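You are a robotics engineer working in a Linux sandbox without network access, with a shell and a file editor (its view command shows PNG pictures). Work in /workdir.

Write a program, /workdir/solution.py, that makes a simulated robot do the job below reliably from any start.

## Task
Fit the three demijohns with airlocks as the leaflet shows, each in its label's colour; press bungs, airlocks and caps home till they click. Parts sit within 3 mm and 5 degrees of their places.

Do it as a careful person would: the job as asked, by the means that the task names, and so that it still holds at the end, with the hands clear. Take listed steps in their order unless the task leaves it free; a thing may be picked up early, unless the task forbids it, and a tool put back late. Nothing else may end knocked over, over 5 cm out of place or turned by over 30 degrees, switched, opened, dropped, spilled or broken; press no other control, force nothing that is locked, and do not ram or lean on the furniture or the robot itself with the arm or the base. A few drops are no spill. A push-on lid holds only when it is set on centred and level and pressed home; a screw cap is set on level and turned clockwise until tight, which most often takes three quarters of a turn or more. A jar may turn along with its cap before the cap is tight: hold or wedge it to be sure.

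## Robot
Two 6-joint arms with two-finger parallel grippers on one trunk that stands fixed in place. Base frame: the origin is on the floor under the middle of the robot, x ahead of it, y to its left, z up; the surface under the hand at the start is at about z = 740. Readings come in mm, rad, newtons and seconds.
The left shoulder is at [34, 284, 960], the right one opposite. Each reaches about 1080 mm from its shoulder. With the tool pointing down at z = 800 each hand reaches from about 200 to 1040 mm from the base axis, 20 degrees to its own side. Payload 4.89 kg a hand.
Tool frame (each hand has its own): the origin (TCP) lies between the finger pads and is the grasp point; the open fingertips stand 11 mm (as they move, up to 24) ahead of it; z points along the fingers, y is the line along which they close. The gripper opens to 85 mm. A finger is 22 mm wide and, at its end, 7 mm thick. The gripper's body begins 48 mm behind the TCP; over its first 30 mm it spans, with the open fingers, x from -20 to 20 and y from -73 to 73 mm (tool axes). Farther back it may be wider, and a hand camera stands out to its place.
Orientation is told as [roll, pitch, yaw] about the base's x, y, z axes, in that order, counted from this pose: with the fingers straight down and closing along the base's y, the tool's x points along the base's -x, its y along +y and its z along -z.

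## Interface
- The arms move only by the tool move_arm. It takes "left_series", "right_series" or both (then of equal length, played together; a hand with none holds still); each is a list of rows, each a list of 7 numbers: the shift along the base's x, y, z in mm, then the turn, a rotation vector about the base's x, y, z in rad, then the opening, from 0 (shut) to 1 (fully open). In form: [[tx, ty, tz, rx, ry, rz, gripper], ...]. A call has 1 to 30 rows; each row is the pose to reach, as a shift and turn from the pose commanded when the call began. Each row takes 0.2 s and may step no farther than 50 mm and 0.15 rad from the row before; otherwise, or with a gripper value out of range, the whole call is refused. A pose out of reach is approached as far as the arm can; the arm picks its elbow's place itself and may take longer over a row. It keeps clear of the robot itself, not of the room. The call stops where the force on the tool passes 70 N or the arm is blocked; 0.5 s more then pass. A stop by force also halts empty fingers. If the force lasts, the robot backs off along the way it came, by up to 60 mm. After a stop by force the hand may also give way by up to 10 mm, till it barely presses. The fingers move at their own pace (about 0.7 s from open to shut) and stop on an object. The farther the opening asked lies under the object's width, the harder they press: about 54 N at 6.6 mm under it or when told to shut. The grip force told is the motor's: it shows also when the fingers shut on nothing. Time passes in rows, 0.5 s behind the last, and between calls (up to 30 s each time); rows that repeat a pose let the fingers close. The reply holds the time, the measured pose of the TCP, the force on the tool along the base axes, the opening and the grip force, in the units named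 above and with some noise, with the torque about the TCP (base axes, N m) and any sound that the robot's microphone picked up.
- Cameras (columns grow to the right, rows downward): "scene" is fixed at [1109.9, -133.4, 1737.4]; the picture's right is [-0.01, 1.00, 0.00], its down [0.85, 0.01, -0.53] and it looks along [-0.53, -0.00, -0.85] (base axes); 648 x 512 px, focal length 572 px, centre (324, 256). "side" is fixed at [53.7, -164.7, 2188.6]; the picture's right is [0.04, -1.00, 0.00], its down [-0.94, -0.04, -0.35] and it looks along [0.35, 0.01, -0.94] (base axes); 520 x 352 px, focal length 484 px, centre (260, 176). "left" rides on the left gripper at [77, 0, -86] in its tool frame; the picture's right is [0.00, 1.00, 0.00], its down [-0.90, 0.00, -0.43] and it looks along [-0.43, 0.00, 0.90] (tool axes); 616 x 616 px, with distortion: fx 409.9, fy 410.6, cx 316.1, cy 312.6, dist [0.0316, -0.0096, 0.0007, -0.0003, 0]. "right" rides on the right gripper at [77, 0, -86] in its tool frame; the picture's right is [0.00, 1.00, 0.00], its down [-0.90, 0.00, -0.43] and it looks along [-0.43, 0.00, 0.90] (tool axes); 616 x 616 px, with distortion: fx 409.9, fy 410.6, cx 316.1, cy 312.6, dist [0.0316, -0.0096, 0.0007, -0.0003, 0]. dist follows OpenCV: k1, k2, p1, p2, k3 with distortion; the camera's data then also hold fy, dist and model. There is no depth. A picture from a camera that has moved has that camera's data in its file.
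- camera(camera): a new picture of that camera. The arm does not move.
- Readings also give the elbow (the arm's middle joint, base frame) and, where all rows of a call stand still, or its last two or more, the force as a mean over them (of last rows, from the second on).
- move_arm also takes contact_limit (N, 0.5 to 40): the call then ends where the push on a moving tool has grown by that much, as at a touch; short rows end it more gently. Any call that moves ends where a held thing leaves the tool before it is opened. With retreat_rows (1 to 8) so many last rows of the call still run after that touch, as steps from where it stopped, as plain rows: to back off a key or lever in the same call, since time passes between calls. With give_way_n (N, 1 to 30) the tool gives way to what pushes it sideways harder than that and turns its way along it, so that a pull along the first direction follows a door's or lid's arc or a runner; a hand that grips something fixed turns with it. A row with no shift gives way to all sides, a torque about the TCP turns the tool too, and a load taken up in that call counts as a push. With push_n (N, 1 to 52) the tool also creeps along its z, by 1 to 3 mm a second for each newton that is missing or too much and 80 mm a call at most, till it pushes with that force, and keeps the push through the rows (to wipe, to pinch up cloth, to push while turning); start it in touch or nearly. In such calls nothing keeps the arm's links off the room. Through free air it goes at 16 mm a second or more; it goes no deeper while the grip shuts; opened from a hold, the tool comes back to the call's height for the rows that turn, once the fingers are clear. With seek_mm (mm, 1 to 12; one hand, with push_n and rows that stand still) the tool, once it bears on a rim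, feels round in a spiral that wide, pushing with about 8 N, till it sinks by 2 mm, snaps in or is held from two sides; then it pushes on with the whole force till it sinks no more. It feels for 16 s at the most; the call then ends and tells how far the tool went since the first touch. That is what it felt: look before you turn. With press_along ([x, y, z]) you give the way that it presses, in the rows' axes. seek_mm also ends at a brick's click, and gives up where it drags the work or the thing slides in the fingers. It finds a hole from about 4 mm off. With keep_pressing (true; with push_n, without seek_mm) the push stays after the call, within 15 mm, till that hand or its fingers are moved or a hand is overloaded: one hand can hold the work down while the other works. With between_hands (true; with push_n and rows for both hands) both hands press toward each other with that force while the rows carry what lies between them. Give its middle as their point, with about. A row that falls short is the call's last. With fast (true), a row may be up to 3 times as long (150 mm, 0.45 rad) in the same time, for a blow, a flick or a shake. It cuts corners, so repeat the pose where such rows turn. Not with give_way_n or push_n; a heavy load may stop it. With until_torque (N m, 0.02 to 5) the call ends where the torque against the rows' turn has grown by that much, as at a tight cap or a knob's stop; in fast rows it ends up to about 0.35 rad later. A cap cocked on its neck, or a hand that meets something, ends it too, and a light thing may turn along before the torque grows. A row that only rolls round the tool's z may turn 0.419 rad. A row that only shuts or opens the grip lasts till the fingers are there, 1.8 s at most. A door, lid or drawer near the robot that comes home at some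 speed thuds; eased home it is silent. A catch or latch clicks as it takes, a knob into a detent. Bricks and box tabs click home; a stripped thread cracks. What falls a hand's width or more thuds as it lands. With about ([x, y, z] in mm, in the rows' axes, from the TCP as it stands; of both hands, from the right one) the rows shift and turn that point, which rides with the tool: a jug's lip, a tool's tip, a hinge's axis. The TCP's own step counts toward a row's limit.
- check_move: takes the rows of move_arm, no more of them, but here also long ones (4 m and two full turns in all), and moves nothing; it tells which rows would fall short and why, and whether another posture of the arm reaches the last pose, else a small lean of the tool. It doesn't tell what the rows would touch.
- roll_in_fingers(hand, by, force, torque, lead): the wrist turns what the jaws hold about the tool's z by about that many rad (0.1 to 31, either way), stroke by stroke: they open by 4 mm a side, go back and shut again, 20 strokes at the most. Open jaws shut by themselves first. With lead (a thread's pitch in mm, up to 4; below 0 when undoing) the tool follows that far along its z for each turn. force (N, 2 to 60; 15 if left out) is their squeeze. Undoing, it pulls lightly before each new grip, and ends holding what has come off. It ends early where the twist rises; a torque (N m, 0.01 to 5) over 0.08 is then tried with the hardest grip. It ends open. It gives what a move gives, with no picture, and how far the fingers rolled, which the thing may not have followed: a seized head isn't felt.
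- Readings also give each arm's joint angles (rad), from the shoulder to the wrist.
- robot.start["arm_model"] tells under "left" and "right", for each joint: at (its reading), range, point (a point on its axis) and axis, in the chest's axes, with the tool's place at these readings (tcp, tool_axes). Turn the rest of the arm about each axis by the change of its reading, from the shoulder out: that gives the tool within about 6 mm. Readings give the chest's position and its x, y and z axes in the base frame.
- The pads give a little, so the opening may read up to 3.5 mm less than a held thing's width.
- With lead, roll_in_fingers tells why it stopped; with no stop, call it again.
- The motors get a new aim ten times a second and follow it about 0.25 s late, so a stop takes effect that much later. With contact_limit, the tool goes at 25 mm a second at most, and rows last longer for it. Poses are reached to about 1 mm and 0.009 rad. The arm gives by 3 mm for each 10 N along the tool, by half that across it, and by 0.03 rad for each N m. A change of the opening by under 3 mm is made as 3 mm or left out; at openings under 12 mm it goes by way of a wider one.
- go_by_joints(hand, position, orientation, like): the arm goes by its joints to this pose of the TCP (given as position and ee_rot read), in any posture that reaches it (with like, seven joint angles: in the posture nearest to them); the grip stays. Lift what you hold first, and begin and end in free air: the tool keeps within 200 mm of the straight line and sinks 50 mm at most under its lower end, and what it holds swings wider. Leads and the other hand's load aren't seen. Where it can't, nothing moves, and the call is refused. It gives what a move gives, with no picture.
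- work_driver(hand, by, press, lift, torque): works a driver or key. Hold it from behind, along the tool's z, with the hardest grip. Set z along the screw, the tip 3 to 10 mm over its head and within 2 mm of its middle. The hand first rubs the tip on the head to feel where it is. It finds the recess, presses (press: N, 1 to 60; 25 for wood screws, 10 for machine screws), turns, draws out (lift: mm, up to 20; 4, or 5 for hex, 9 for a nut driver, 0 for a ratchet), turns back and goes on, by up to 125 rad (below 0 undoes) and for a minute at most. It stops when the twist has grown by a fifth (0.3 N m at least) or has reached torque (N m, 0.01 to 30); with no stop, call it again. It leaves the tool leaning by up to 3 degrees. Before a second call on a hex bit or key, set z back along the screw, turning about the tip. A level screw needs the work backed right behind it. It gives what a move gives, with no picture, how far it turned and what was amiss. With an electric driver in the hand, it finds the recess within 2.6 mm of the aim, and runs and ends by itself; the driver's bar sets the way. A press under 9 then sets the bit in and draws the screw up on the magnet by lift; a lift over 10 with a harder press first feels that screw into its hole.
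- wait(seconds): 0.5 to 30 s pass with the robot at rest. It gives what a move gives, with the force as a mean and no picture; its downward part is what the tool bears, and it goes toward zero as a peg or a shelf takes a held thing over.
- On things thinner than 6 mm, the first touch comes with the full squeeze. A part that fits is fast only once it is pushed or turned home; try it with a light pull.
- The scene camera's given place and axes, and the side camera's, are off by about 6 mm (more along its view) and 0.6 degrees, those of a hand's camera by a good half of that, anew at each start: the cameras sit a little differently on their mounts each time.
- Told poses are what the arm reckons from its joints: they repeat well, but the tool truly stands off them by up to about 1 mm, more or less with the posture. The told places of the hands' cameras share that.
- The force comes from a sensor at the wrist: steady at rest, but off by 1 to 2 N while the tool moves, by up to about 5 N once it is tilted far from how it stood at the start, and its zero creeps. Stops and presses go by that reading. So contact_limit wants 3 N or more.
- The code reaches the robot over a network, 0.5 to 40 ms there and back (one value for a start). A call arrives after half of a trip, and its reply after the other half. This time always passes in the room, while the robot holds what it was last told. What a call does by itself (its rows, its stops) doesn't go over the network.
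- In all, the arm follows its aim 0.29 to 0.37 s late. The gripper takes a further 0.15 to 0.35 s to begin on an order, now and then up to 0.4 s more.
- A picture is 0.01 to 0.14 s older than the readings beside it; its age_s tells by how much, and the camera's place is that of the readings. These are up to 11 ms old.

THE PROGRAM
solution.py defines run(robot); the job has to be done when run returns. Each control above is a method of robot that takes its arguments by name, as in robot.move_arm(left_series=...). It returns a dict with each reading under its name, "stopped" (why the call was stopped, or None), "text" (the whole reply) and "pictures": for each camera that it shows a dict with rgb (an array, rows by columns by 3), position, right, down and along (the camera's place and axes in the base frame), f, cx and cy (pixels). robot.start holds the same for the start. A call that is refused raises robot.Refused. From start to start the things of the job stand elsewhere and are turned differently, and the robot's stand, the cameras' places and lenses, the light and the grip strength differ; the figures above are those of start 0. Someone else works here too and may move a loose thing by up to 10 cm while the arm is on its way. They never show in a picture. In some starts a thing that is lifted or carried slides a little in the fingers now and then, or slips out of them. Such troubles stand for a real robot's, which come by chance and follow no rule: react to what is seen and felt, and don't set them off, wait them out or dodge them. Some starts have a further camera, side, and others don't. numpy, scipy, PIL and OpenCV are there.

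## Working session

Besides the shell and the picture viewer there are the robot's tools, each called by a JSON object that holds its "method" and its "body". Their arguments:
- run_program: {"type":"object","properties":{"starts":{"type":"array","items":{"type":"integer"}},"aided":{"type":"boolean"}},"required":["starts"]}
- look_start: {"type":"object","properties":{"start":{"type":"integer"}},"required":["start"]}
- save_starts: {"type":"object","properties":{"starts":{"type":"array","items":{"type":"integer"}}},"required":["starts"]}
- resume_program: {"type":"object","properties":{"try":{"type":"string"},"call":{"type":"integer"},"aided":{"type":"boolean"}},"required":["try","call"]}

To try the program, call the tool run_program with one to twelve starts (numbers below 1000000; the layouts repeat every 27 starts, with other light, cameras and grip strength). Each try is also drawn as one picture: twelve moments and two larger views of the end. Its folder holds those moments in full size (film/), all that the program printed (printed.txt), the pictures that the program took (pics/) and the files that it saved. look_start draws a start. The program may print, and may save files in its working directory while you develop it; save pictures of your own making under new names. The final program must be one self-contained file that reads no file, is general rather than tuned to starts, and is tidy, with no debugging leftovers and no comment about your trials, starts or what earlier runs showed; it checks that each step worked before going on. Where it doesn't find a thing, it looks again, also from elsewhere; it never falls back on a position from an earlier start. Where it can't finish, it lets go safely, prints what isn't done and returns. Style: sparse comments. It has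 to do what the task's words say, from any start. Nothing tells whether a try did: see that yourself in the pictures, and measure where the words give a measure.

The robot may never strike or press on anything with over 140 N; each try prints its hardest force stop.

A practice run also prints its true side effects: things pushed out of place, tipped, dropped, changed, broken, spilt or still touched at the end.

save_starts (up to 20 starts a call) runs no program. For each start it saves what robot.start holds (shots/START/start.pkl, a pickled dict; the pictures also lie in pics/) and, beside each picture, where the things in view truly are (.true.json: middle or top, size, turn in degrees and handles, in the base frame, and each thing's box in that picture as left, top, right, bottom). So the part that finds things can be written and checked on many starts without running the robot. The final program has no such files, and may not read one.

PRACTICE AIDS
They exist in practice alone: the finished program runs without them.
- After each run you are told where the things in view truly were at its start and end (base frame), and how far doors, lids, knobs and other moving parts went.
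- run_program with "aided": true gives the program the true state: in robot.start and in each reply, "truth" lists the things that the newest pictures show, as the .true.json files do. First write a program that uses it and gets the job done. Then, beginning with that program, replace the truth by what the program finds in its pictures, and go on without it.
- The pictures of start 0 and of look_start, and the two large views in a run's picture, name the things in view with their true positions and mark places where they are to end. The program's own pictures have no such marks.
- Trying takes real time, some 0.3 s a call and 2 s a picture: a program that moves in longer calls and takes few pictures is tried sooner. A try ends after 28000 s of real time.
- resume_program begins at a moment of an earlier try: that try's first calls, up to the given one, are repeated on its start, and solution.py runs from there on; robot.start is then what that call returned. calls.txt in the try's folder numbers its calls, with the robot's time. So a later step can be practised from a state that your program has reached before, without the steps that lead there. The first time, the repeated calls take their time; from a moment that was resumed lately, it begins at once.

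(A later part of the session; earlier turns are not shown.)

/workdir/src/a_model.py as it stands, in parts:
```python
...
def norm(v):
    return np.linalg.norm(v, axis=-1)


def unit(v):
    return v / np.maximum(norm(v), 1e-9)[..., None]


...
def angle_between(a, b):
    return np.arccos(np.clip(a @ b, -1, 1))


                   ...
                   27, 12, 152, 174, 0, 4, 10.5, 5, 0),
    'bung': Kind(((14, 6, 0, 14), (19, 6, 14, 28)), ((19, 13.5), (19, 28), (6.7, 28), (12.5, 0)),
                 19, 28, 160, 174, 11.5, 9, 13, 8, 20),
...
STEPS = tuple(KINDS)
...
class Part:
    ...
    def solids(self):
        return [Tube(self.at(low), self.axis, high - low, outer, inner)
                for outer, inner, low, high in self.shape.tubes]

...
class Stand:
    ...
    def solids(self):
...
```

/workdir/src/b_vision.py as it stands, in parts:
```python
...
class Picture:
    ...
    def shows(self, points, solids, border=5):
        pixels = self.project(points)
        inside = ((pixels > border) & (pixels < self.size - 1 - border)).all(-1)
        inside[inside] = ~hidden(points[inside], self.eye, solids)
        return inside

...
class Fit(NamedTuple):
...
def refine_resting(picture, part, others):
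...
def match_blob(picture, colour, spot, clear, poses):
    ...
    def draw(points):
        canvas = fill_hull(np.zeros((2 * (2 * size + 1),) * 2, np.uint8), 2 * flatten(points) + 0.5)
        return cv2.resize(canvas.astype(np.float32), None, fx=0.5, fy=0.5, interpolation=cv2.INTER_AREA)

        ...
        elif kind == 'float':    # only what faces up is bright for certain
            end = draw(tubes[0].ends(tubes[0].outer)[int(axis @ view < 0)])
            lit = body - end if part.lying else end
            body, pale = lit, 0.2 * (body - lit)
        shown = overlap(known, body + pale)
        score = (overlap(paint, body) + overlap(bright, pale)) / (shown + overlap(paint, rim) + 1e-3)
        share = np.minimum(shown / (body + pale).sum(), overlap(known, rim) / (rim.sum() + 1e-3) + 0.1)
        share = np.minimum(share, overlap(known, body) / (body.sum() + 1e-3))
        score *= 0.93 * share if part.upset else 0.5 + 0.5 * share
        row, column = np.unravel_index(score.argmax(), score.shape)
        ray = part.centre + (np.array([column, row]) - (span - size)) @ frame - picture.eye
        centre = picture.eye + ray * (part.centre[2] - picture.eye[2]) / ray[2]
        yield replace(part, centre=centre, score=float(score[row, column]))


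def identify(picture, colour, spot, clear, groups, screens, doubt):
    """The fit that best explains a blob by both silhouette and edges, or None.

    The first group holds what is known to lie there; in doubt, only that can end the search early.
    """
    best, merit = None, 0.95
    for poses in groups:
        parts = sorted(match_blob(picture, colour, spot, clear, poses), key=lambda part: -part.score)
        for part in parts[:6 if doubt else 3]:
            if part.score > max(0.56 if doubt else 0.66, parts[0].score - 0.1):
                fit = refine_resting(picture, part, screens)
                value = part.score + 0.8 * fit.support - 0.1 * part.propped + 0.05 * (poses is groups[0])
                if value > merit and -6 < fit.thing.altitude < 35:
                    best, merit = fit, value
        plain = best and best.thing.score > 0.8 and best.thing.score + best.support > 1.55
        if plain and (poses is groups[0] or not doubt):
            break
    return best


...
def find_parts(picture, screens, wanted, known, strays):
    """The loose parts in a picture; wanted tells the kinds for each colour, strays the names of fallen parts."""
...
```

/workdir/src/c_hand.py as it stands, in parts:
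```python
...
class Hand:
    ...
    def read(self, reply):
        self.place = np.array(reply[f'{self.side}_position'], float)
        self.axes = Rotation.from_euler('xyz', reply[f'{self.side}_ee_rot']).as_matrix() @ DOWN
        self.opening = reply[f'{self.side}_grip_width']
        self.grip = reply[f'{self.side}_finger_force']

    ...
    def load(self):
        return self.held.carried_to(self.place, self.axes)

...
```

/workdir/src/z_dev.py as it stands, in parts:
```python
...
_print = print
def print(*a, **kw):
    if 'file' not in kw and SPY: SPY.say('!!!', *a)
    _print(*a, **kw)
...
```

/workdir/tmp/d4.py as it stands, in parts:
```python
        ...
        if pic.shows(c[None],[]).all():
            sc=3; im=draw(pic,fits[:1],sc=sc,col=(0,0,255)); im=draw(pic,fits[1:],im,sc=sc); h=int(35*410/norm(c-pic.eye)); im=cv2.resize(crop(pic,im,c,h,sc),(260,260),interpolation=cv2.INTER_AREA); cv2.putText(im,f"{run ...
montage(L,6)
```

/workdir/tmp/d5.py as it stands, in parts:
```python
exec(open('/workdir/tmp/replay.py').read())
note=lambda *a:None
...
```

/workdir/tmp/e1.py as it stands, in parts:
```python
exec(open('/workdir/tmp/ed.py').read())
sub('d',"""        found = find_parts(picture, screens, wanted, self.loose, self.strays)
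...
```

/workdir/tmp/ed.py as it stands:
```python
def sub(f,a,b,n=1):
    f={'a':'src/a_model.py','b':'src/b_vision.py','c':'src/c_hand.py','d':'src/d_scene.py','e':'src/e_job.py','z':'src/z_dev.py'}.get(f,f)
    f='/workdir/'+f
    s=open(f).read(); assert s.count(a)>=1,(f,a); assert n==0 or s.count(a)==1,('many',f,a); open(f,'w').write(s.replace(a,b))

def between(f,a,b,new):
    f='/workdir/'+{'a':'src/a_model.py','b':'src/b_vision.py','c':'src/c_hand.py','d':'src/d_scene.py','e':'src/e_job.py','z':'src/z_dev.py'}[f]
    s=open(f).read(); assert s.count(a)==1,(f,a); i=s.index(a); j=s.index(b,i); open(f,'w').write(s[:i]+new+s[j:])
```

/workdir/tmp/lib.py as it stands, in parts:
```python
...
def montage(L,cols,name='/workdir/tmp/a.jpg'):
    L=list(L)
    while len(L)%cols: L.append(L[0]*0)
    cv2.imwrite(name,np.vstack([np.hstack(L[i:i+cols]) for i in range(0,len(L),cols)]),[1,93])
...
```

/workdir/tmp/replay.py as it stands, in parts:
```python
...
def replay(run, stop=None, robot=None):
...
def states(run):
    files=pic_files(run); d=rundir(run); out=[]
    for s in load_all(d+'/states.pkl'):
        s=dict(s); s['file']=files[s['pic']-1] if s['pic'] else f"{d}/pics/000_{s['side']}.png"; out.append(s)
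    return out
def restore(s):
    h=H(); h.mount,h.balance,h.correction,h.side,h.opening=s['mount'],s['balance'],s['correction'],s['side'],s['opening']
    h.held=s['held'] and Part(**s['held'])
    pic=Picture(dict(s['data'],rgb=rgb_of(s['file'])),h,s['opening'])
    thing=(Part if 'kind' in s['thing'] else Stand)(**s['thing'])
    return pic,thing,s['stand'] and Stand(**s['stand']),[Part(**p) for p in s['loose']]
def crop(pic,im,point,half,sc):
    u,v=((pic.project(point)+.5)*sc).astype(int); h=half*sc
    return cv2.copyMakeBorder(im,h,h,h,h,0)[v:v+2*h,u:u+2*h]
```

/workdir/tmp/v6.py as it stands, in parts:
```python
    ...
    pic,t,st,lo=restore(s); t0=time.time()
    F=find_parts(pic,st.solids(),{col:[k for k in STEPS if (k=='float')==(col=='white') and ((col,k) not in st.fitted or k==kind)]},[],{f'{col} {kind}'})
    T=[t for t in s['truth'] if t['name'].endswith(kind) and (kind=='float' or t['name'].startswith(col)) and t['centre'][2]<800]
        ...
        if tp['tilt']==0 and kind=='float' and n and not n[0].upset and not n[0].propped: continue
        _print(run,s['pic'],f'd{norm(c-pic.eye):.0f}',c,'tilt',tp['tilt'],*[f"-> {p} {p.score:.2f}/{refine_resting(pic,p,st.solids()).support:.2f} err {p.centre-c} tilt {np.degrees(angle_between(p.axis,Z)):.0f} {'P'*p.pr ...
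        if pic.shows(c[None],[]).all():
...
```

View /workdir/tmp/a.jpg

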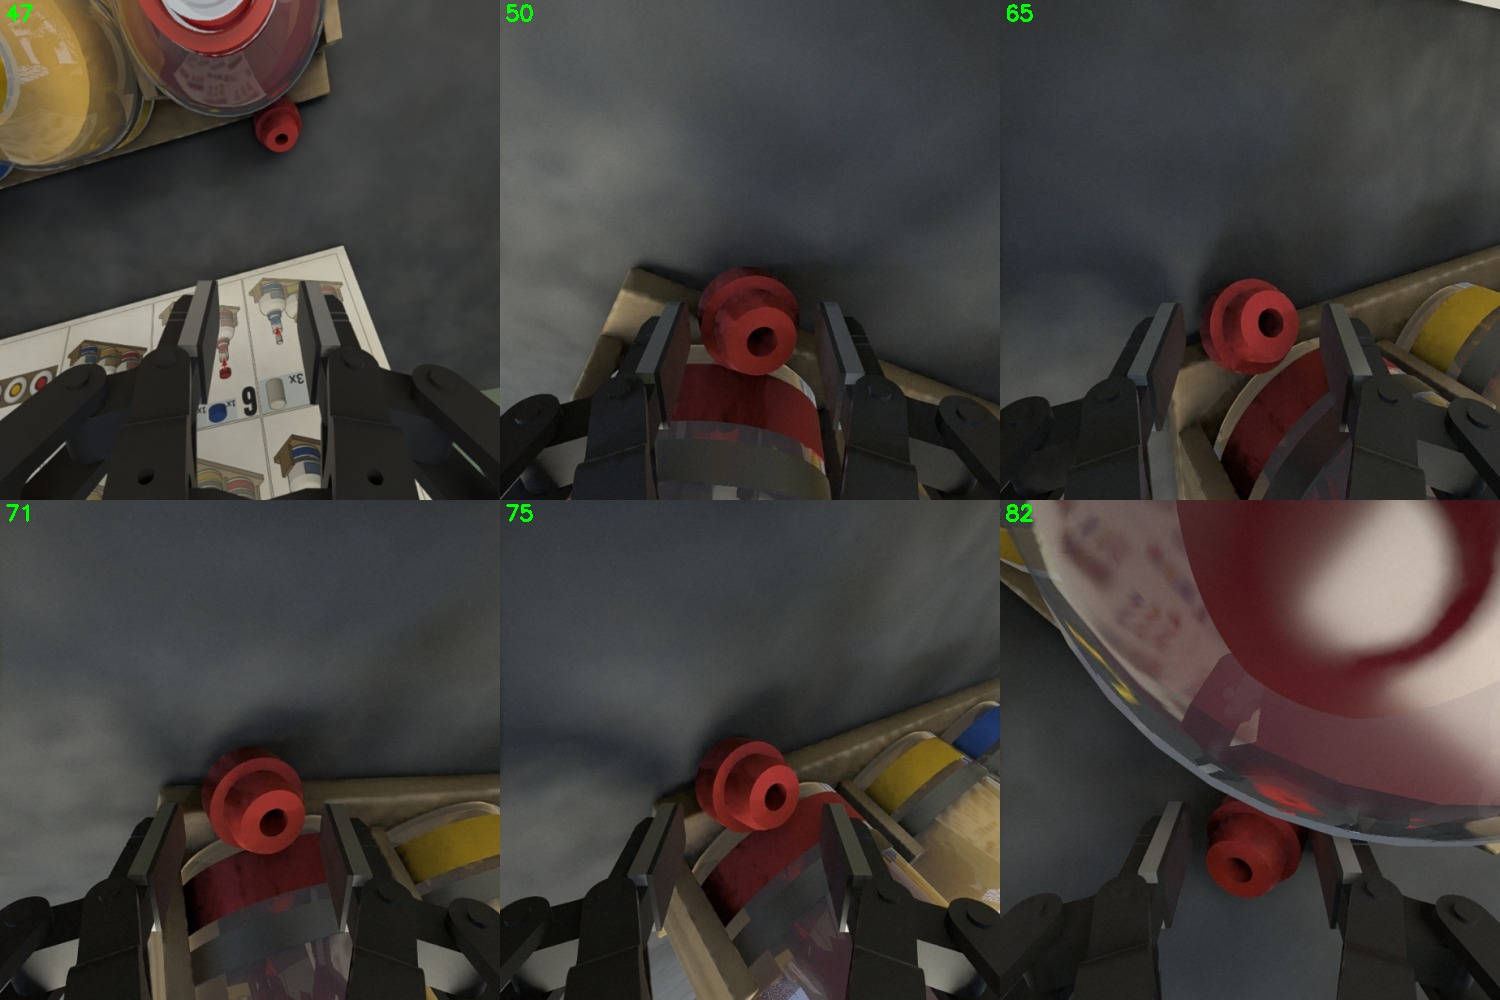

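```bash
cd /workdir; cat tmp/replay.py; cat > tmp/v7.py <<'E'
# v7.py RUN:START colour_kind x,y,z pic..: candidates for a stray in recorded pictures (no truth needed)
exec(open('/workdir/tmp/replay.py').read())
note=lambda *a:None
run,name,c,*pics=sys.argv[1:]; col,kind=name.split('_'); c=np.array(c.split(','),float); seen=set(); L=[]
if len(pics)==1 and '-' in pics[0]: a,b=pics[0].split('-'); pics=[str(i) for i in range(int(a),int(b)+1)]
for s in states(run):
    if str(s['pic']) not in pics or s['pic'] in seen: continue
    seen.add(s['pic']); pic,t,st,lo=restore(s); t0=time.time()
    if not pic.shows(c[None],[]).all(): continue
    F=find_parts(pic,st.solids(),{col:[k for k in STEPS if (k=='float')==(col=='white') and ((col,k) not in st.fitted or k==kind)]},lo if os.environ.get('HINT') else [],{f'{col} {kind}'})
    n=[p for p in F if norm(p.centre-c)<30]
    _print(s['pic'],f'd{norm(c-pic.eye):.0f}',*[f"-> {p} {p.score:.2f}/{refine_resting(pic,p,st.solids()).support:.2f} err {p.centre-c} axis {p.axis*10} {'P'*p.propped}" for p in n],f'{time.time()-t0:.1f}s', '| was', *[f"{p.score:.2f} {p.axis*10}" for p in lo if norm(p.centre-c)<30])
    sc=2; im=draw(pic,n,sc=sc); h=int(55*410/norm(c-pic.eye)); im=cv2.resize(crop(pic,im,c,h,sc),(220,220),interpolation=cv2.INTER_AREA); cv2.putText(im,f"{s['pic']}",(4,16),0,.5,(255,255,255),1); L.append(im)
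if L: montage(L,min(8,len(L)))
E
python tmp/v7.py 23:106 red_bung 794,-38,762 47-93
```

```text
"""exec this, then: job = replay(run, stop=N). Runs src against a tape."""
import pickle, json, glob, os, sys
for f in sorted(glob.glob('/workdir/src/*.py')):
    exec(compile(open(f).read(), f, 'exec'))
exec(open('/workdir/tmp/lib.py').read().split('\n',3)[3])
class End(BaseException): pass
def load_all(f):
    out=[]
    with open(f,'rb') as h:
        while True:
            try: out.append(pickle.load(h))
            except EOFError: return out
def rundir(run):
    if ":" in str(run): return "/workdir/runs/%03d_start%s"%(int(run.split(":")[0]),run.split(":")[1])
    return glob.glob(f'/workdir/runs/{int(run):03d}_*')[0]
def rgb_of(f): return cv2.imread(f)[...,::-1].copy()
def pic_files(run): return [f for f in sorted(glob.glob(rundir(run)+'/pics/*.png'),key=lambda f:int(os.path.basename(f).split('_')[0])) if not os.path.basename(f).startswith('000')]
class Tape:
    class Refused(Exception): pass
    def __init__(s, run, stop=None, strict=False):
        d=rundir(run); s.files=pic_files(run); s.stop=stop; s.strict=strict
        s.T=load_all(d+'/tape.pkl'); s.start=s.T[0][2]; s.i=0; s.p=0
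        for k,v in s.start['pictures'].items(): v['rgb']=rgb_of(f'{d}/pics/000_{k}.png')
    def step(s, what, kw):
        if s.i==s.stop or s.i+1>=len(s.T): raise End('end')
        s.i+=1; w,k,r=s.T[s.i]
        if w!=what or set(k)!=set(kw): raise End(f'diverged at {s.i}: {w} {list(k)} vs {what} {list(kw)}')
        return r
    def move_arm(s, **kw): return s.step('move',kw)
    def camera(s, **kw):
        r=dict(s.step('camera',kw)); r['pictures']={k:dict(v,rgb=rgb_of(s.files[s.p])) for k,v in r['pictures'].items()}; s.p+=1
        return r
def replay(run, stop=None, robot=None):
    global SPY, JOB
    os.makedirs('/workdir/tmp/rp',exist_ok=True); os.chdir('/workdir/tmp/rp')
    for f in glob.glob('*.pkl'): os.remove(f)
    SPY=Spy(robot or Tape(run,stop)); JOB=Job(SPY)
    try: JOB.work()
    except End as e: _print(e); JOB.tb=sys.exc_info()[2]
    os.chdir('/workdir')
    return JOB
def frames(job):
    tb=job.tb; out={}
    while tb: out[tb.tb_frame.f_code.co_name]=tb.tb_frame.f_locals; tb=tb.tb_next
    return out
def room_image(r):
    im = np.dstack([r.fields[..., i] < 0 for i in range(3)]).astype('u1') * 200 + r.bare[..., None].astype('u1') * 55
    return cv2.resize(im[::-1,::-1], None, fx=2, fy=2, interpolation=0)
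class H: pass
def states(run):
    files=pic_files(run); d=rundir(run); out=[]
    for s in load_all(d+'/states.pkl'):
        s=dict(s); s['file']=files[s['pic']-1] if s['pic'] else f"{d}/pics/000_{s['side']}.png"; out.append(s)
    return out
def restore(s):
    h=H(); h.mount,h.balance,h.correction,h.side,h.opening=s['mount'],s['balance'],s['correction'],s['side'],s['opening']
    h.held=s['held'] and Part(**s['held'])
    pic=Picture(dict(s['data'],rgb=rgb_of(s['file'])),h,s['opening'])
    thing=(Part if 'kind' in s['thing'] else Stand)(**s['thing'])
    return pic,thing,s['stand'] and Stand(**s['stand']),[Part(**p) for p in s['loose']]
def crop(pic,im,point,half,sc):
    u,v=((pic.project(point)+.5)*sc).astype(int); h=half*sc
    return cv2.copyMakeBorder(im,h,h,h,h,0)[v:v+2*h,u:u+2*h]
47 d296 -> red bung 0.85/0.35 err [ -3.1  -13.75  -8.  ] axis [ 0.  0. 10.]  2.4s | was
48 d296 -> red bung 0.85/0.46 err [  2.92 -13.73  -8.  ] axis [ 0.  0. 10.]  2.4s | was
49 d345 2.0s | was 0.85 [ 0.  0. 10.]
50 d123 1.9s | was 0.85 [ 0.  0. 10.]
51 d333 -> red airlock 0.65/0.48 err [-1.53 -5.95 -3.  ] axis [ 1.46 -9.89  0.  ]  2.0s | was
52 d482 -> red bung 0.80/0.67 err [-0.24  2.37  4.25] axis [0.21 5.89 8.08] P 2.1s | was 0.65 [ 1.46 -9.89  0.  ]
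53 d364 -> red bung 0.81/0.57 err [-0.57 -1.49 -0.59] axis [-1.11  7.47  6.56] P 3.6s | was 0.80 [0.21 5.89 8.08]
54 d373 -> red bung 0.85/0.48 err [ 1.37 10.33  3.19] axis [-0.54  1.96  9.79] P 4.2s | was 0.81 [-0.93  7.05  7.03]
55 d373 -> red bung 0.84/0.54 err [-3.    9.92  6.71] axis [-0.42  6.61  7.49] P 4.2s | was 0.83 [-2.77  7.68  5.77]
56 d368 -> red bung 0.85/0.42 err [-1.49  0.34 -8.  ] axis [ 0.  0. 10.]  4.2s | was 0.84 [-0.44  6.55  7.54]
57 d372 -> red bung 0.82/0.57 err [-3.05  6.97  7.51] axis [0.84 4.58 8.85] P 3.5s | was 0.83 [0.05 5.38 8.43]
58 d345 -> red bung 0.85/0.58 err [-3.48  1.05 -2.49] axis [-0.19  3.03  9.53] P 4.2s | was 0.82 [-0.55  5.65  8.24]
59 d345 -> red bung 0.84/0.59 err [-3.6   0.42 -4.  ] axis [-0.12  3.14  9.49] P 4.2s | was 0.85 [-0.2   3.02  9.53]
60 d329 -> red bung 0.75/0.65 err [-1.64 -0.66 -1.2 ] axis [3.   3.97 8.67] P 2.0s | was 0.84 [0.14 3.47 9.38]
61 d341 -> red bung 0.81/0.62 err [-1.75 -1.19 -3.48] axis [1.51 3.87 9.1 ] P 3.4s | was 0.77 [2.54 3.71 8.93]
62 d340 -> red bung 0.82/0.64 err [-0.7   0.19  0.33] axis [1.09 4.31 8.96] P 3.7s | was 0.82 [2.03 4.19 8.85]
63 d353 -> red bung 0.81/0.42 err [-3.54  7.92  5.7 ] axis [-1.1   6.33  7.66] P 2.2s | was 0.82 [1.23 4.4  8.9 ]
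64 d349 -> red bung 0.82/0.67 err [-0.61  0.43  1.08] axis [1.57 4.95 8.54] P 3.3s | was 0.81 [2.62 4.39 8.6 ]
65 d140 1.9s | was 0.80 [1.71 5.12 8.42]
66 d331 -> red bung 0.81/0.61 err [-3.27  0.79 -2.21] axis [2.43 2.93 9.25] P 3.4s | was
67 d309 -> red bung 0.88/0.36 err [-1.31 -1.37 -8.  ] axis [ 0.  0. 10.]  2.3s | was 0.82 [2.46 2.93 9.24]
68 d324 -> red bung 0.88/0.38 err [-2.22 -0.47 -8.  ] axis [ 0.  0. 10.]  3.6s | was 0.87 [0.41 5.28 8.48]
69 d318 -> red bung 0.84/0.59 err [-1.37  0.88 -1.8 ] axis [0.7  2.53 9.65] P 3.7s | was 0.84 [2.16 4.18 8.82]
70 d321 -> red cap 0.66/0.46 err [-10.81 -15.26 -11.5 ] axis [ 0.  0. 10.]  2.1s | was 0.79 [1.05 3.01 9.48]
71 d129 1.5s | was 0.79 [1.05 3.01 9.48]
72 d311 -> red bung 0.68/0.47 err [1.05 8.62 0.93] axis [2.02 3.09 9.29] P 2.1s | was
73 d482 -> red bung 0.80/0.70 err [0.37 3.82 7.17] axis [0.34 6.01 7.99] P 2.1s | was 0.68 [2.02 3.09 9.29]
74 d294 -> red bung 0.69/0.48 err [-0.92  0.87 -8.  ] axis [ 0.  0. 10.]  1.9s | was 0.80 [0.34 6.01 7.99]
75 d137 1.9s | was 0.80 [0.34 6.01 7.99]
76 d290 -> red bung 0.73/0.47 err [-1.17  0.6  -8.  ] axis [ 0.  0. 10.]  2.0s | was
77 d482 -> red bung 0.81/0.67 err [0.54 4.04 7.34] axis [0.35 5.98 8.  ] P 2.1s | was 0.72 [ 0.  0. 10.]
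78 d349 -> red bung 0.83/0.58 err [-2.08  9.08 11.85] axis [0.7  3.44 9.36] P 3.8s | was 0.81 [0.35 5.98 8.  ]
79 d368 -> red bung 0.86/0.39 err [-2.44  0.41 -8.  ] axis [ 0.  0. 10.]  4.1s | was 0.82 [1.02 6.18 7.79]
80 d326 -> red bung 0.80/0.51 err [-2.2   1.14 -8.  ] axis [ 0.  0. 10.]  2.2s | was 0.84 [3.02 3.06 9.03]
81 d317 -> red bung 0.84/0.41 err [-2.49 -0.64 -7.44] axis [-1.18  4.98  8.59] P 3.7s | was 0.81 [ 0.  0. 10.]
82 d132 -> red bung 0.70/0.44 err [ 3.69 -2.92 -3.52] axis [ 5.99 -7.9   1.35] P 2.6s | was 0.86 [ 0.  0. 10.]
83 d328 -> red cap 0.65/0.56 err [ -2.41  -4.37 -11.5 ] axis [ 0.  0. 10.]  1.8s | was 0.70 [ 5.99 -7.9   1.35]
84 d416 -> red bung 0.86/0.44 err [ 3.78 -2.85 -8.  ] axis [ 0.  0. 10.]  2.1s | was 0.65 [ 0.  0. 10.]
85 d665 2.1s | was 0.73 [ -0.  -0. -10.]
90 d345 -> red bung 0.76/0.52 err [ 1.   10.29  3.78] axis [1.42 2.26 9.64] P 2.1s | was 0.73 [ 0.  0. 10.]
91 d329 -> red bung 0.84/0.40 err [-3.41  0.65 -8.  ] axis [ 0.  0. 10.]  2.2s | was 0.76 [1.42 2.26 9.64]
92 d337 -> red bung 0.83/0.55 err [-1.83 -1.94 -8.33] axis [-1.44  5.51  8.22] P 2.3s | was 0.83 [-0.33  1.91  9.81]
93 d353 -> red bung 0.85/0.49 err [-1.41 -1.44 -9.02] axis [-2.51  2.94  9.22] P 2.2s | was 0.84 [-0.63  4.88  8.71]
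```

View /workdir/tmp/a.jpg

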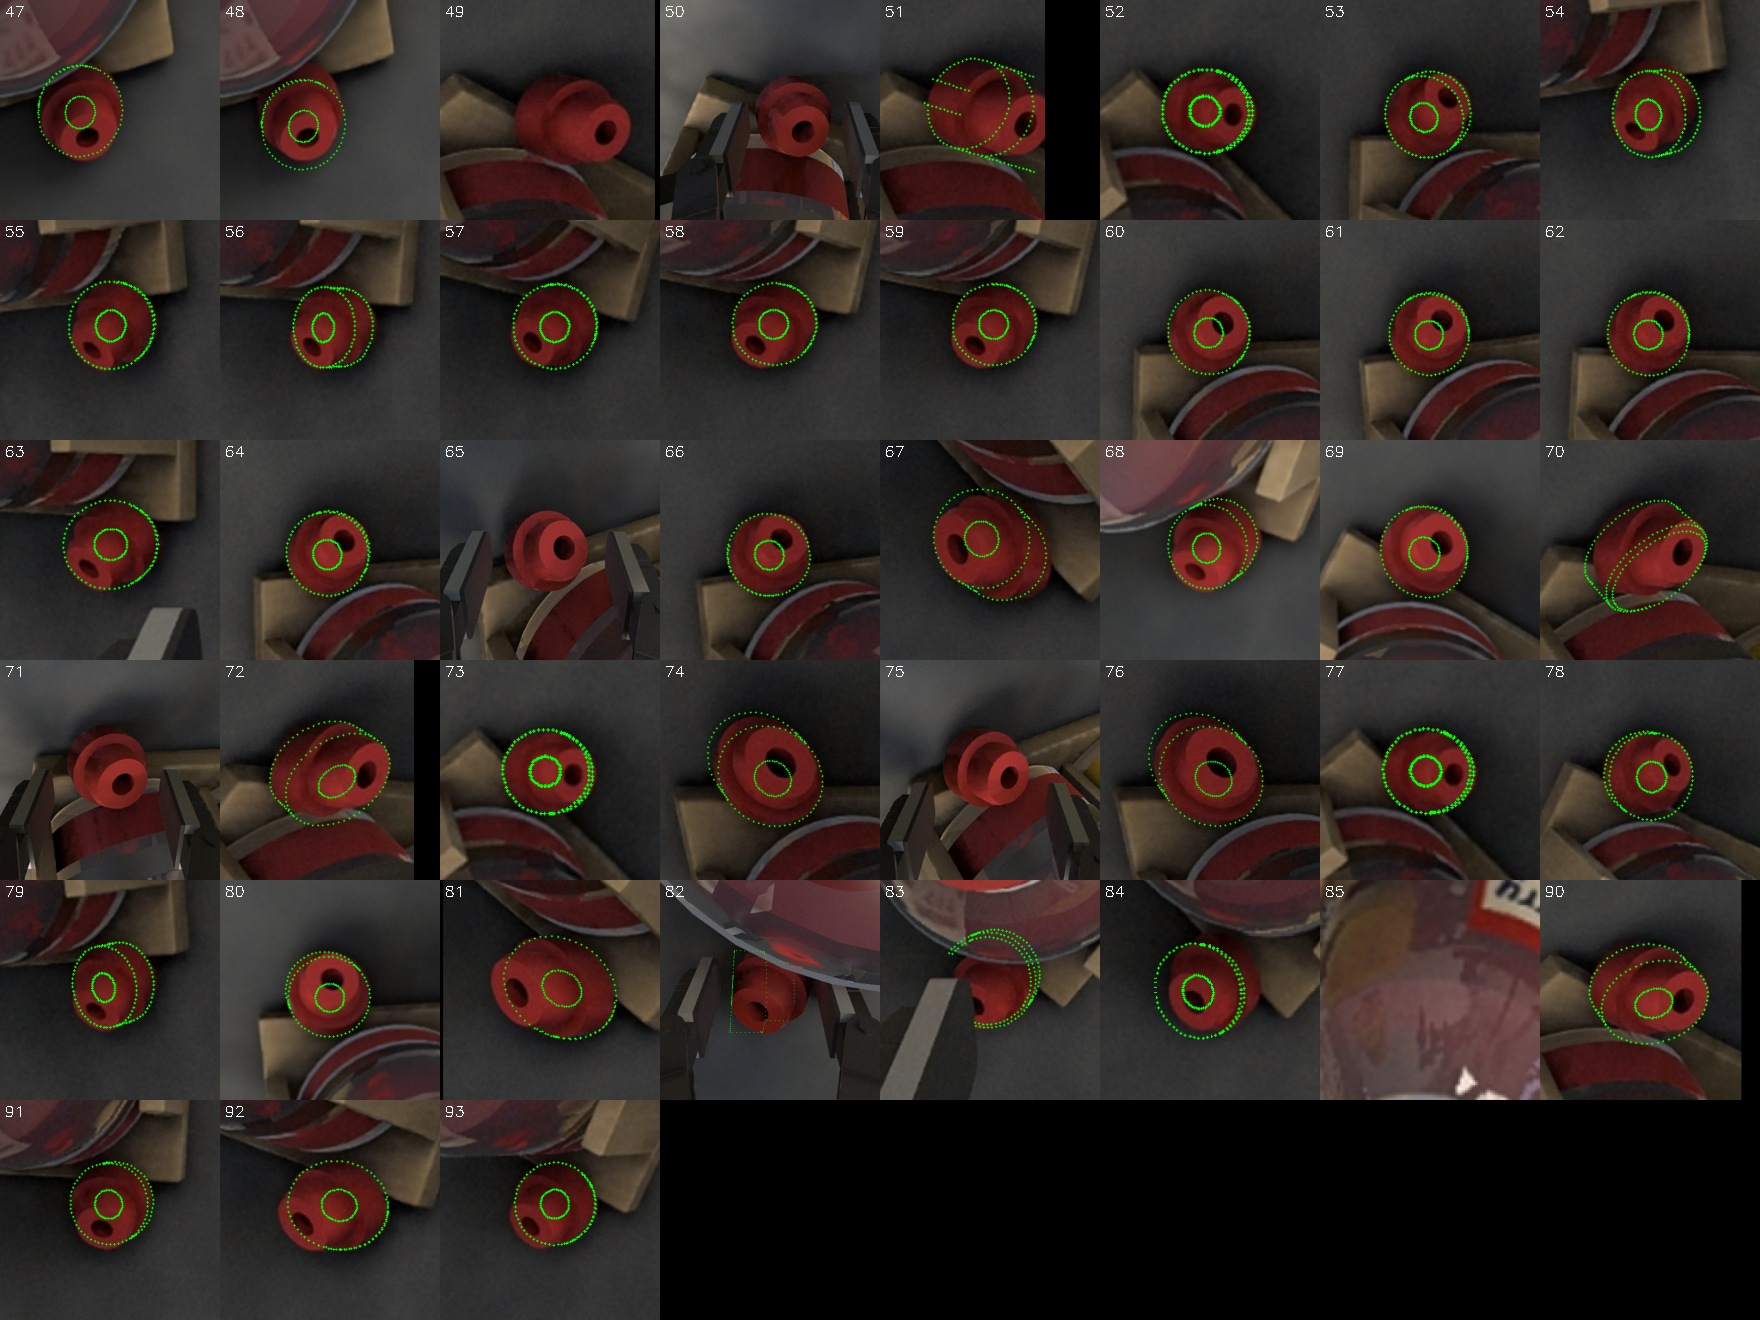

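```bash
cd /workdir; cp -r src old/src_run23; python - <<'E'
exec(open('/workdir/tmp/ed.py').read())
sub('a',"((19, 13.5), (19, 28), (6.7, 28), (12.5, 0)),","((19, 13.5), (19, 28), (6.7, 28), (12.5, 0), (5.5, 0)),")
E
cat > tmp/v8.py <<'E'
exec(open('/workdir/tmp/replay.py').read())
note=lambda *a:None
c=np.array([794,-38,762.]); L=[]; seen=set()
for s in states('23:106'):
    if s['pic'] not in (50,65,71,75,82,53,60,67) or s['pic'] in seen: continue
    seen.add(s['pic']); pic,t,st,lo=restore(s); t0=time.time()
    P=[Part('bung','red',c,-unit(np.array([a,b,1.])),propped=True) for a in (0,.3,.6) for b in (-.2,0,.2)]
    F=sorted((refine_resting(pic,p,st.solids()) for p in P),key=lambda f:-f.support)
    _print(s['pic'],[round(f.support,2) for f in F],F[0].thing.centre,F[0].thing.axis*10,f'{(time.time()-t0)/9:.2f}s')
    sc=3; im=draw(pic,[F[0].thing],sc=sc); h=int(35*410/norm(c-pic.eye)); L.append(cv2.resize(crop(pic,im,c,h,sc),(400,400),interpolation=cv2.INTER_AREA))
montage(L,4)
E
python tmp/v8.py
```

```text
50 [0.24, 0.23, 0.22, 0.2, 0.2, 0.19, 0.19, 0.14, 0.13] [799.65 -43.11 762.73] [-2.02  1.39 -9.69] 0.12s
53 [0.84, 0.84, 0.84, 0.84, 0.84, 0.84, 0.45, 0.45, 0.44] [793.84 -40.   761.21] [-5.18  0.16 -8.55] 0.06s
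60 [0.82, 0.82, 0.82, 0.82, 0.82, 0.59, 0.52, 0.51, 0.45] [793.8  -39.65 761.13] [-5.23  0.16 -8.52] 0.07s
65 [0.87, 0.87, 0.86, 0.86, 0.86, 0.85, 0.39, 0.36, 0.34] [794.   -38.36 761.62] [-5.12  0.15 -8.59] 0.11s
67 [0.84, 0.84, 0.84, 0.83, 0.83, 0.83, 0.41, 0.36, 0.33] [794.32 -39.1  761.44] [-5.31  0.11 -8.48] 0.10s
71 [0.9, 0.89, 0.89, 0.89, 0.89, 0.89, 0.34, 0.31, 0.29] [794.13 -38.43 762.14] [-5.    0.09 -8.66] 0.12s
75 [0.91, 0.91, 0.91, 0.9, 0.9, 0.9, 0.35, 0.28, 0.23] [794.19 -38.34 762.14] [-5.03  0.11 -8.64] 0.11s
82 [0.73, 0.73, 0.73, 0.73, 0.72, 0.33, 0.3, 0.27, 0.26] [794.82 -38.6  761.91] [-5.42 -0.06 -8.4 ] 0.11s
```

View /workdir/tmp/a.jpg

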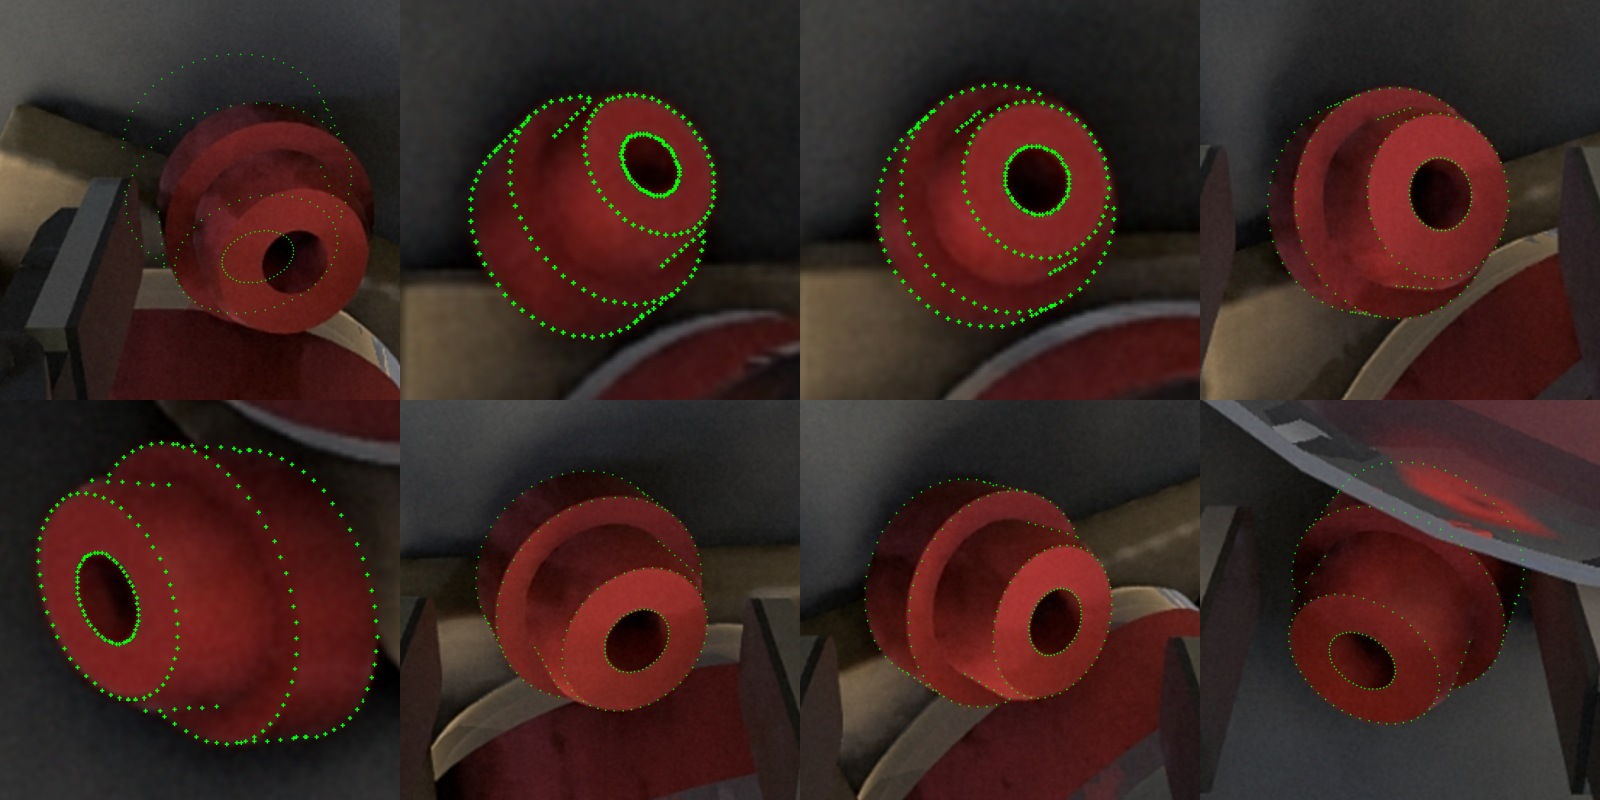

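```bash
cd /workdir; python - <<'E'
exec(open('/workdir/tmp/ed.py').read())
sub('b',"""        for part in parts[:6 if doubt else 3]:
            if part.score > max(0.56 if doubt else 0.66, parts[0].score - 0.1):
                fit = refine_resting(picture, part, screens)
                value = part.score + 0.8 * fit.support - 0.1 * part.propped + 0.05 * (poses is groups[0])
                if value > merit and -6 < fit.thing.altitude < 35:
                    best, merit = fit, value
""","""        for rank, part in enumerate(parts):
            most, spread = (45, 0.2) if part.propped else (6 if doubt else 3, 0.1)
            if rank >= most or part.score < max(0.56 if doubt else 0.66, parts[0].score - spread):
                break
            fit = refine_resting(picture, part, screens)
            value = part.score + 0.8 * fit.support - 0.1 * part.propped + 0.05 * (poses is groups[0])
            if value > merit and -6 < fit.thing.altitude < 35:
                best, merit = fit, value
""")
E
python tmp/v7.py 23:106 red_bung 794,-38,762 47-93 | cut -d'|' -f1
```

```text
47 d296 -> red bung 0.76/0.85 err [ -0.4  -13.36   1.4 ] axis [-5.52 -0.   -8.34] P 6.0s 
48 d296 -> red bung 0.76/0.86 err [ -0.35 -13.3    1.23] axis [-5.48 -0.01 -8.36] P 6.0s 
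49 d345 3.4s 
50 d123 3.4s 
51 d333 -> red airlock 0.65/0.48 err [-1.53 -5.95 -3.  ] axis [ 1.46 -9.89  0.  ]  3.4s 
52 d482 -> red bung 0.80/0.54 err [-1.94 -0.19 -8.  ] axis [ 0.  0. 10.]  3.3s 
53 d364 -> red bung 0.74/0.84 err [-0.17 -2.02 -0.82] axis [-5.18  0.15 -8.55] P 5.9s 
54 d373 -> red bung 0.77/0.82 err [ 0.53 -1.83 -0.95] axis [-5.21  0.04 -8.54] P 7.7s 
55 d373 -> red bung 0.75/0.79 err [ 0.22 -1.74 -0.49] axis [-5.16  0.13 -8.56] P 7.4s 
56 d368 -> red bung 0.75/0.80 err [ 0.43 -1.44 -0.58] axis [-5.23  0.12 -8.52] P 7.4s 
57 d372 -> red bung 0.72/0.77 err [ 0.19 -1.58 -1.19] axis [-5.36  0.15 -8.44] P 5.5s 
58 d345 -> red bung 0.76/0.81 err [ 0.43 -1.86 -1.98] axis [-5.35  0.13 -8.45] P 8.0s 
59 d345 -> red bung 0.75/0.81 err [ 0.41 -2.03 -2.58] axis [-5.34  0.16 -8.46] P 8.0s 
60 d329 -> red bung 0.74/0.49 err [-1.23  0.74 -8.  ] axis [ 0.  0. 10.]  3.1s 
61 d341 -> red bung 0.72/0.82 err [-0.68 -2.44 -2.45] axis [-5.24  0.16 -8.52] P 4.5s 
62 d340 -> red bung 0.82/0.62 err [-0.98 -3.41 -3.9 ] axis [-0.14  7.38  6.75] P 6.1s 
63 d353 -> red bung 0.72/0.80 err [ 0.21 -1.95 -1.13] axis [-5.2   0.09 -8.54] P 4.4s 
64 d349 -> red bung 0.82/0.60 err [-0.69 -0.26  0.67] axis [1.4  5.32 8.35] P 4.7s 
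65 d140 3.1s 
66 d331 -> red bung 0.80/0.60 err [-0.56 -3.   -5.66] axis [-2.8   4.74  8.35] P 5.0s 
67 d309 -> red bung 0.80/0.84 err [ 0.32 -1.09 -0.55] axis [-5.31  0.11 -8.48] P 5.8s 
68 d324 -> red bung 0.78/0.80 err [-0.14 -0.09  1.03] axis [-5.34  0.1  -8.45] P 7.0s 
69 d318 -> red bung 0.76/0.84 err [-0.13 -0.34 -2.21] axis [-5.31  0.09 -8.47] P 7.4s 
70 d321 -> red cap 0.66/0.46 err [-10.81 -15.26 -11.5 ] axis [ 0.  0. 10.]  3.3s 
71 d129 1.5s 
72 d311 -> red bung 0.68/0.47 err [1.05 8.62 0.93] axis [2.02 3.09 9.29] P 3.3s 
73 d482 -> red bung 0.77/0.63 err [-0.66  1.14  2.12] axis [0.43 5.91 8.06] P 2.8s 
74 d294 -> red bung 0.69/0.48 err [-0.92  0.87 -8.  ] axis [ 0.  0. 10.]  2.9s 
75 d137 2.1s 
76 d290 -> red bung 0.73/0.47 err [-1.17  0.6  -8.  ] axis [ 0.  0. 10.]  3.0s 
77 d482 -> red bung 0.79/0.64 err [ 6.17 16.17 19.66] axis [-1.9   2.59  9.47] P 3.6s 
78 d349 -> red bung 0.75/0.82 err [ 0.02 -2.45 -1.09] axis [-5.25  0.1  -8.51] P 6.1s 
79 d368 -> red bung 0.77/0.81 err [ 0.56 -2.4  -1.86] axis [-5.18  0.1  -8.55] P 7.4s 
80 d326 -> red bung 0.80/0.46 err [-2.19  1.15 -8.  ] axis [ 0.  0. 10.]  3.8s 
81 d317 -> red bung 0.76/0.81 err [ 0.31 -1.39 -1.12] axis [-5.32  0.16 -8.47] P 5.8s 
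82 d132 -> red bung 0.68/0.65 err [ 1.85 -1.59  3.74] axis [-9.58 -2.45 -1.48] P 7.1s 
83 d328 -> red cap 0.65/0.56 err [ -2.41  -4.37 -11.5 ] axis [ 0.  0. 10.]  3.0s 
84 d416 -> red bung 0.75/0.78 err [-0.01 -1.03 -2.02] axis [-5.38  0.07 -8.43] P 4.8s 
85 d665 4.0s 
90 d345 -> red bung 0.76/0.52 err [ 1.   10.29  3.78] axis [1.42 2.26 9.64] P 3.4s 
91 d329 -> red bung 0.73/0.80 err [ 0.28 -1.3  -1.73] axis [-5.32 -0.02 -8.47] P 5.8s 
92 d337 -> red bung 0.75/0.81 err [ 0.65 -1.47 -0.92] axis [-5.25  0.12 -8.51] P 6.3s 
93 d353 -> red bung 0.77/0.84 err [ 0.48 -1.23 -0.53] axis [-5.26  0.12 -8.51] P 4.8s 
```

```bash
cd /workdir; cat > tmp/v9.py <<'E'
# v9.py SRC: regression on recorded strays (runs 21, 22 with truth; 23:106 by hand)
import sys
src=sys.argv[1]
exec(open('/workdir/tmp/replay.py').read().replace("'/workdir/src/*.py'",repr(f'/workdir/{src}/*.py')))
note=lambda *a:None
if not os.path.exists('/workdir/tmp/strayset.pkl'):
    S=[]; cnt=Counter()
    for d in sorted(glob.glob('/workdir/runs/02[12]_*'))+['/workdir/runs/023_start106']:
        run=f"{int(d.split('/')[-1][:3])}:{d.split('start')[1]}"; seen=set()
        if not os.path.exists(d+'/states.pkl'): continue
        for s in states(run):
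            if s['pic'] in seen or not s['stand']: continue
            seen.add(s['pic'])
            T=s['truth'] or ([dict(name='red bung',centre=[794,-39,761.5],tilt=149)] if 51<=s['pic']<=93 else [])
            for t in T:
                kind=t['name'].split()[-1]
                if kind not in STEPS or t['centre'][2]>800: continue
                if abs(t['tilt']-(90 if kind=='airlock' else 0))<8: continue
                if s['held'] and s['held']['kind']==kind: continue
                pic=restore(s)[0]; c=np.array(t['centre'],float); key=(run,t['name'],tuple(np.round(c/15)))
                if norm(c-pic.eye)<450 and pic.shows(c[None],pic.gripper+Stand(**s['stand']).solids(),30).all() and cnt[key]<(14 if run=='23:106' else 3):
                    cnt[key]+=1; S.append((run,s,t))
    pickle.dump(S,open('/workdir/tmp/strayset.pkl','wb'))
S=pickle.load(open('/workdir/tmp/strayset.pkl','rb')); R=Counter(); t0=time.time(); out=[]
for run,s,t in S:
    pic,_,st,lo=restore(s); kind=t['name'].split()[-1]; col='white' if kind=='float' else t['name'].split()[0]; c=np.array(t['centre'],float)
    kinds=[k for k in STEPS if (k=='float')==(col=='white') and ((col,k) not in st.fitted or k==kind)]
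    F=find_parts(pic,st.solids(),{col:kinds},[],{f'{col} {kind}'})
    n=[p for p in F if norm(p.centre-c)<30]
    def good(p):
        a=np.degrees(angle_between(p.axis,Z)); e=abs(a-t['tilt'])
        if kind in('collar','cap','float'): e=min(e,abs(180-a-t['tilt']))
        return p.kind==kind and norm(p.centre-c)<7 and e<15
    r='none' if not n else 'good' if good(n[0]) else 'wrong'; R[r]+=1
    extra=[p for p in F if p not in n and p.kind==kind and (p.upset or p.propped) and not any(norm(p.centre-u['centre'])<15 and u['name'].endswith(kind) for u in s['truth'] or [])]; R['extra']+=len(extra)
    out.append(f"{run} p{s['pic']} {t['name']} tilt {t['tilt']} {r} "+(f"{n[0].kind} {n[0].score:.2f}" if n else '')+''.join(f' EXTRA {p.score:.2f}' for p in extra))
open(f"/workdir/tmp/v9_{src.replace('/','_')}.txt",'w').write('\n'.join(out)+'\n'); _print(src,dict(R),len(S),f'{time.time()-t0:.0f}s')
E
timeout 560 python tmp/v9.py old/src_run23
```

```text
old/src_run23 {'good': 73, 'extra': 15, 'none': 16, 'wrong': 18} 107 267s
```

```bash
cd /workdir; rm -rf tmp/sA; cp -r src tmp/sA; python - <<'E'
exec(open('/workdir/tmp/ed.py').read())
sub('b',"score *= 0.93 * share if part.upset else 0.5 + 0.5 * share","score *= 0.93 * share if part.upset and not part.propped else 0.5 + 0.5 * share")
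E
(python tmp/v9.py tmp/sA > tmp/oA.txt 2>&1 &) ; timeout 570 python tmp/v9.py src; cat tmp/oA.txt
```

```text
(no output)
```

```bash
cd /workdir; sleep 60; cat tmp/oA.txt; ls tmp/v9_*; ps aux | grep v9 | head -3; nproc; python -c "import cv2; print(cv2.getNumThreads())"
```

```text
tmp/v9_old_src_run23.txt
agent     7696  0.0  0.0   4320  2616 ?        S    21:07   0:00 grep v9
2
2
```

```bash
cd /workdir; export OMP_NUM_THREADS=1 OPENBLAS_NUM_THREADS=1; rm -rf tmp/sB; cp -r src tmp/sB; timeout 575 python tmp/v9.py tmp/sB; cat tmp/oA.txt
```

```text
tmp/sA {'good': 83, 'extra': 10, 'none': 16, 'wrong': 8} 107 714s
```

```bash
cd /workdir; export OMP_NUM_THREADS=1 OPENBLAS_NUM_THREADS=1; nohup python tmp/v9.py tmp/sB > tmp/oB.txt 2>&1 &
cd /workdir; grep -v good tmp/v9_tmp_sA.txt; grep -h "descended" runs/02[0-3]_start*/log.txt | awk '$7==22||$7==28' | awk '$6>4' | wc -l; for f in runs/02[0-3]_start*/log.txt; do grep "descended" $f | awk -v f=$f '($7==22||$7==28)&&$6>4{n++; s=$0} END{if(n) print f,n,s}' | cut -c1-120; done
```

```text
21:15 p100 bell float tilt 90 none 
21:15 p102 bell float tilt 90 none 
21:18 p73 bell float tilt 90 wrong float 0.79
21:18 p74 bell float tilt 90 wrong float 0.80
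21:23 p39 blue bung tilt 64 wrong bung 0.72
21:24 p78 bell float tilt 90 none 
21:24 p85 bell float tilt 180 none 
21:24 p95 bell float tilt 90 none 
22:1 p41 yellow neck collar tilt 90 none 
22:13 p31 yellow neck collar tilt 164 none 
22:13 p57 red bung tilt 149 none 
22:13 p62 red bung tilt 149 none 
22:13 p63 red bung tilt 149 none 
22:13 p89 bell float tilt 140 wrong float 0.92
22:13 p92 bell float tilt 90 none 
22:14 p117 bell float tilt 180 none 
22:14 p151 bell float tilt 180 none 
22:21 p71 bell float tilt 90 none 
22:25 p90 bell float tilt 90 none 
23:106 p51 red bung tilt 149 wrong airlock 0.65
23:106 p60 red bung tilt 149 wrong bung 0.74
23:106 p62 red bung tilt 149 wrong bung 0.82
23:106 p64 red bung tilt 149 wrong bung 0.82
23:106 p65 red bung tilt 149 none 
37
runs/020_start11/log.txt 1 [90 p30 218s] descended 1.0 20.6 22.0  F [0.0, -1.1, 0.4] w 51.9 21.7
runs/021_start22/log.txt 2 [61 p22 159s] descended 1.0 9.3 22.0  F [-0.5, -1.1, -0.2] w 52.8 17.9
runs/022_start14/log.txt 1 [101 p33 310s] descended 1.0 21.1 22.0  F [-0.2, 1.2, -0.8] w 53.7 27.0
runs/023_start103/log.txt 33 [297 p87 550s] descended 1.0 21.4 22.0  F [-0.7, 0.7, 0.4] w 52.7 25.4
```

```bash
cd /workdir; awk '/===== airlock yellow/,/===== airlock red|===== float/' runs/023_start108/log.txt | grep -v 'changed by as much' | sed 's/  */ /g' | cut -c1-200 | head -60; grep -c "keep changing" runs/02[0-3]_start*/log.txt | grep -v ":0"
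```

```text
[249 p65 614s] ===== airlock yellow real 791 in robot 513
[252 p66 622s] stand right 0.65/300 [ 669.3 -139.9] -0.0
[253 p66 624s] grasp right [ 831.9 -310.5 771.9] hover [ 0. 0. 255.] z [ 0. -0. -10.] x [ 9.8 -2.2 0. ] gap 19 held [10. 0. 12.9] fit 
[255 p67 635s] at grasp 0.84/173 0.78 [ 841. -313.3 759. ] 
[259 p67 643s] . heard: thud, thud | stopped in row 8 (right hand): the held thing left the tool; the commanded pose is now the measured one
[259 p67 643s] !!! Trying again: the yellow airlock is not in the fingers
[260 p68 643s] stand right 0.72/335 [ 670.5 -140.1] -0.3
[262 p69 646s] stand right 0.76/411 [ 670.1 -139.1] -0.5
[264 p70 653s] stand right 0.69/67 [ 667.7 -134.8] 0.2
[268 p72 664s] stand right 0.71/66 [ 668.4 -143. ] 0.1
[272 p74 675s] stand right 0.75/66 [ 668.3 -143. ] -0.0
[274 p75 680s] !!! Trying again: things keep changing
[277 p77 687s] stand right 0.81/67 [ 668.2 -138.9] -0.0
[281 p78 698s] stand right 0.95/39 [ 673.7 -142.3] 0.1
[284 p79 706s] grasp right [ 901.5 -425.6 773.6] hover [ -6.6 -35.4 128.3] z [ 0.7 3.5 -9.3] x [-5.9 7.7 2.5] gap 8 held [ 1. 0. 15.9] lay 
[286 p80 712s] at grasp 0.81/212 0.86 [ 901.8 -419.4 759. ] 
[291 p81 722s] hold 0.74/209 moved [-0.4 -0.2 0.8] -0.0deg w 37.6 46.3
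[292 p81 724s] lay right [ 599.7 -479. 774.9] hover [ -2.3 -22.8 117. ] z [ 0.3 2.5 -9.7] x [1. 9.6 2.5] gap 38 held [-0.2 -0.2 16.4] 
[301 p83 744s] stand right 0.67/159 [ 669.5 -139.2] 0.1
[302 p83 746s] grasp right [ 600.5 -459.4 768.5] hover [ 5.9 58.6 257.3] z [-0.3 -2.5 -9.7] x [-1. -9.6 2.6] gap 32 held [12. 0. 12.9] fit 
[304 p84 757s] at grasp 0.88/169 0.82 [ 599.8 -474.1 759. ] 
[309 p85 768s] hold 0.74/174 moved [-0.3 0.1 1. ] 0.0deg w 37.6 46.7
[309 p85 768s] stand right 0.83/124 [ 671.1 -140.2] -0.2
[310 p85 770s] seat right [ 660.1 -141.8 956.7] hover [-58.8 -15.8 105.3] z [ 9.3 2.5 -2.6] x [-2.5 -0.7 -9.7] gap 28 held [11.6 0.1 13.8] 
[312 p86 774s] hold 0.76/173 moved [-0. 0. -0.] -0.0deg w 37.6 47.2
[312 p86 774s] mouth right 0.47/174 [ 670.9 -140.2] -0.5
[314 p86 777s] aimed off [ 0.3 -0.2 22.4]
[315 p86 780s] descended 1.0 0.5 20.0 F [2.6, -0.2, -0.4] w 37.6 47.4
[316 p86 781s] . heard: snap
[317 p86 783s] pushed -2.1 click F [2.3, -0.3, 3.2] w 37.6 46.6
[320 p86 788s] ===== airlock red real 948 in robot 651
runs/020_start7/log.txt:1
runs/020_start9/log.txt:1
runs/021_start22/log.txt:1
runs/022_start14/log.txt:5
runs/023_start106/log.txt:1
runs/023_start108/log.txt:1
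```

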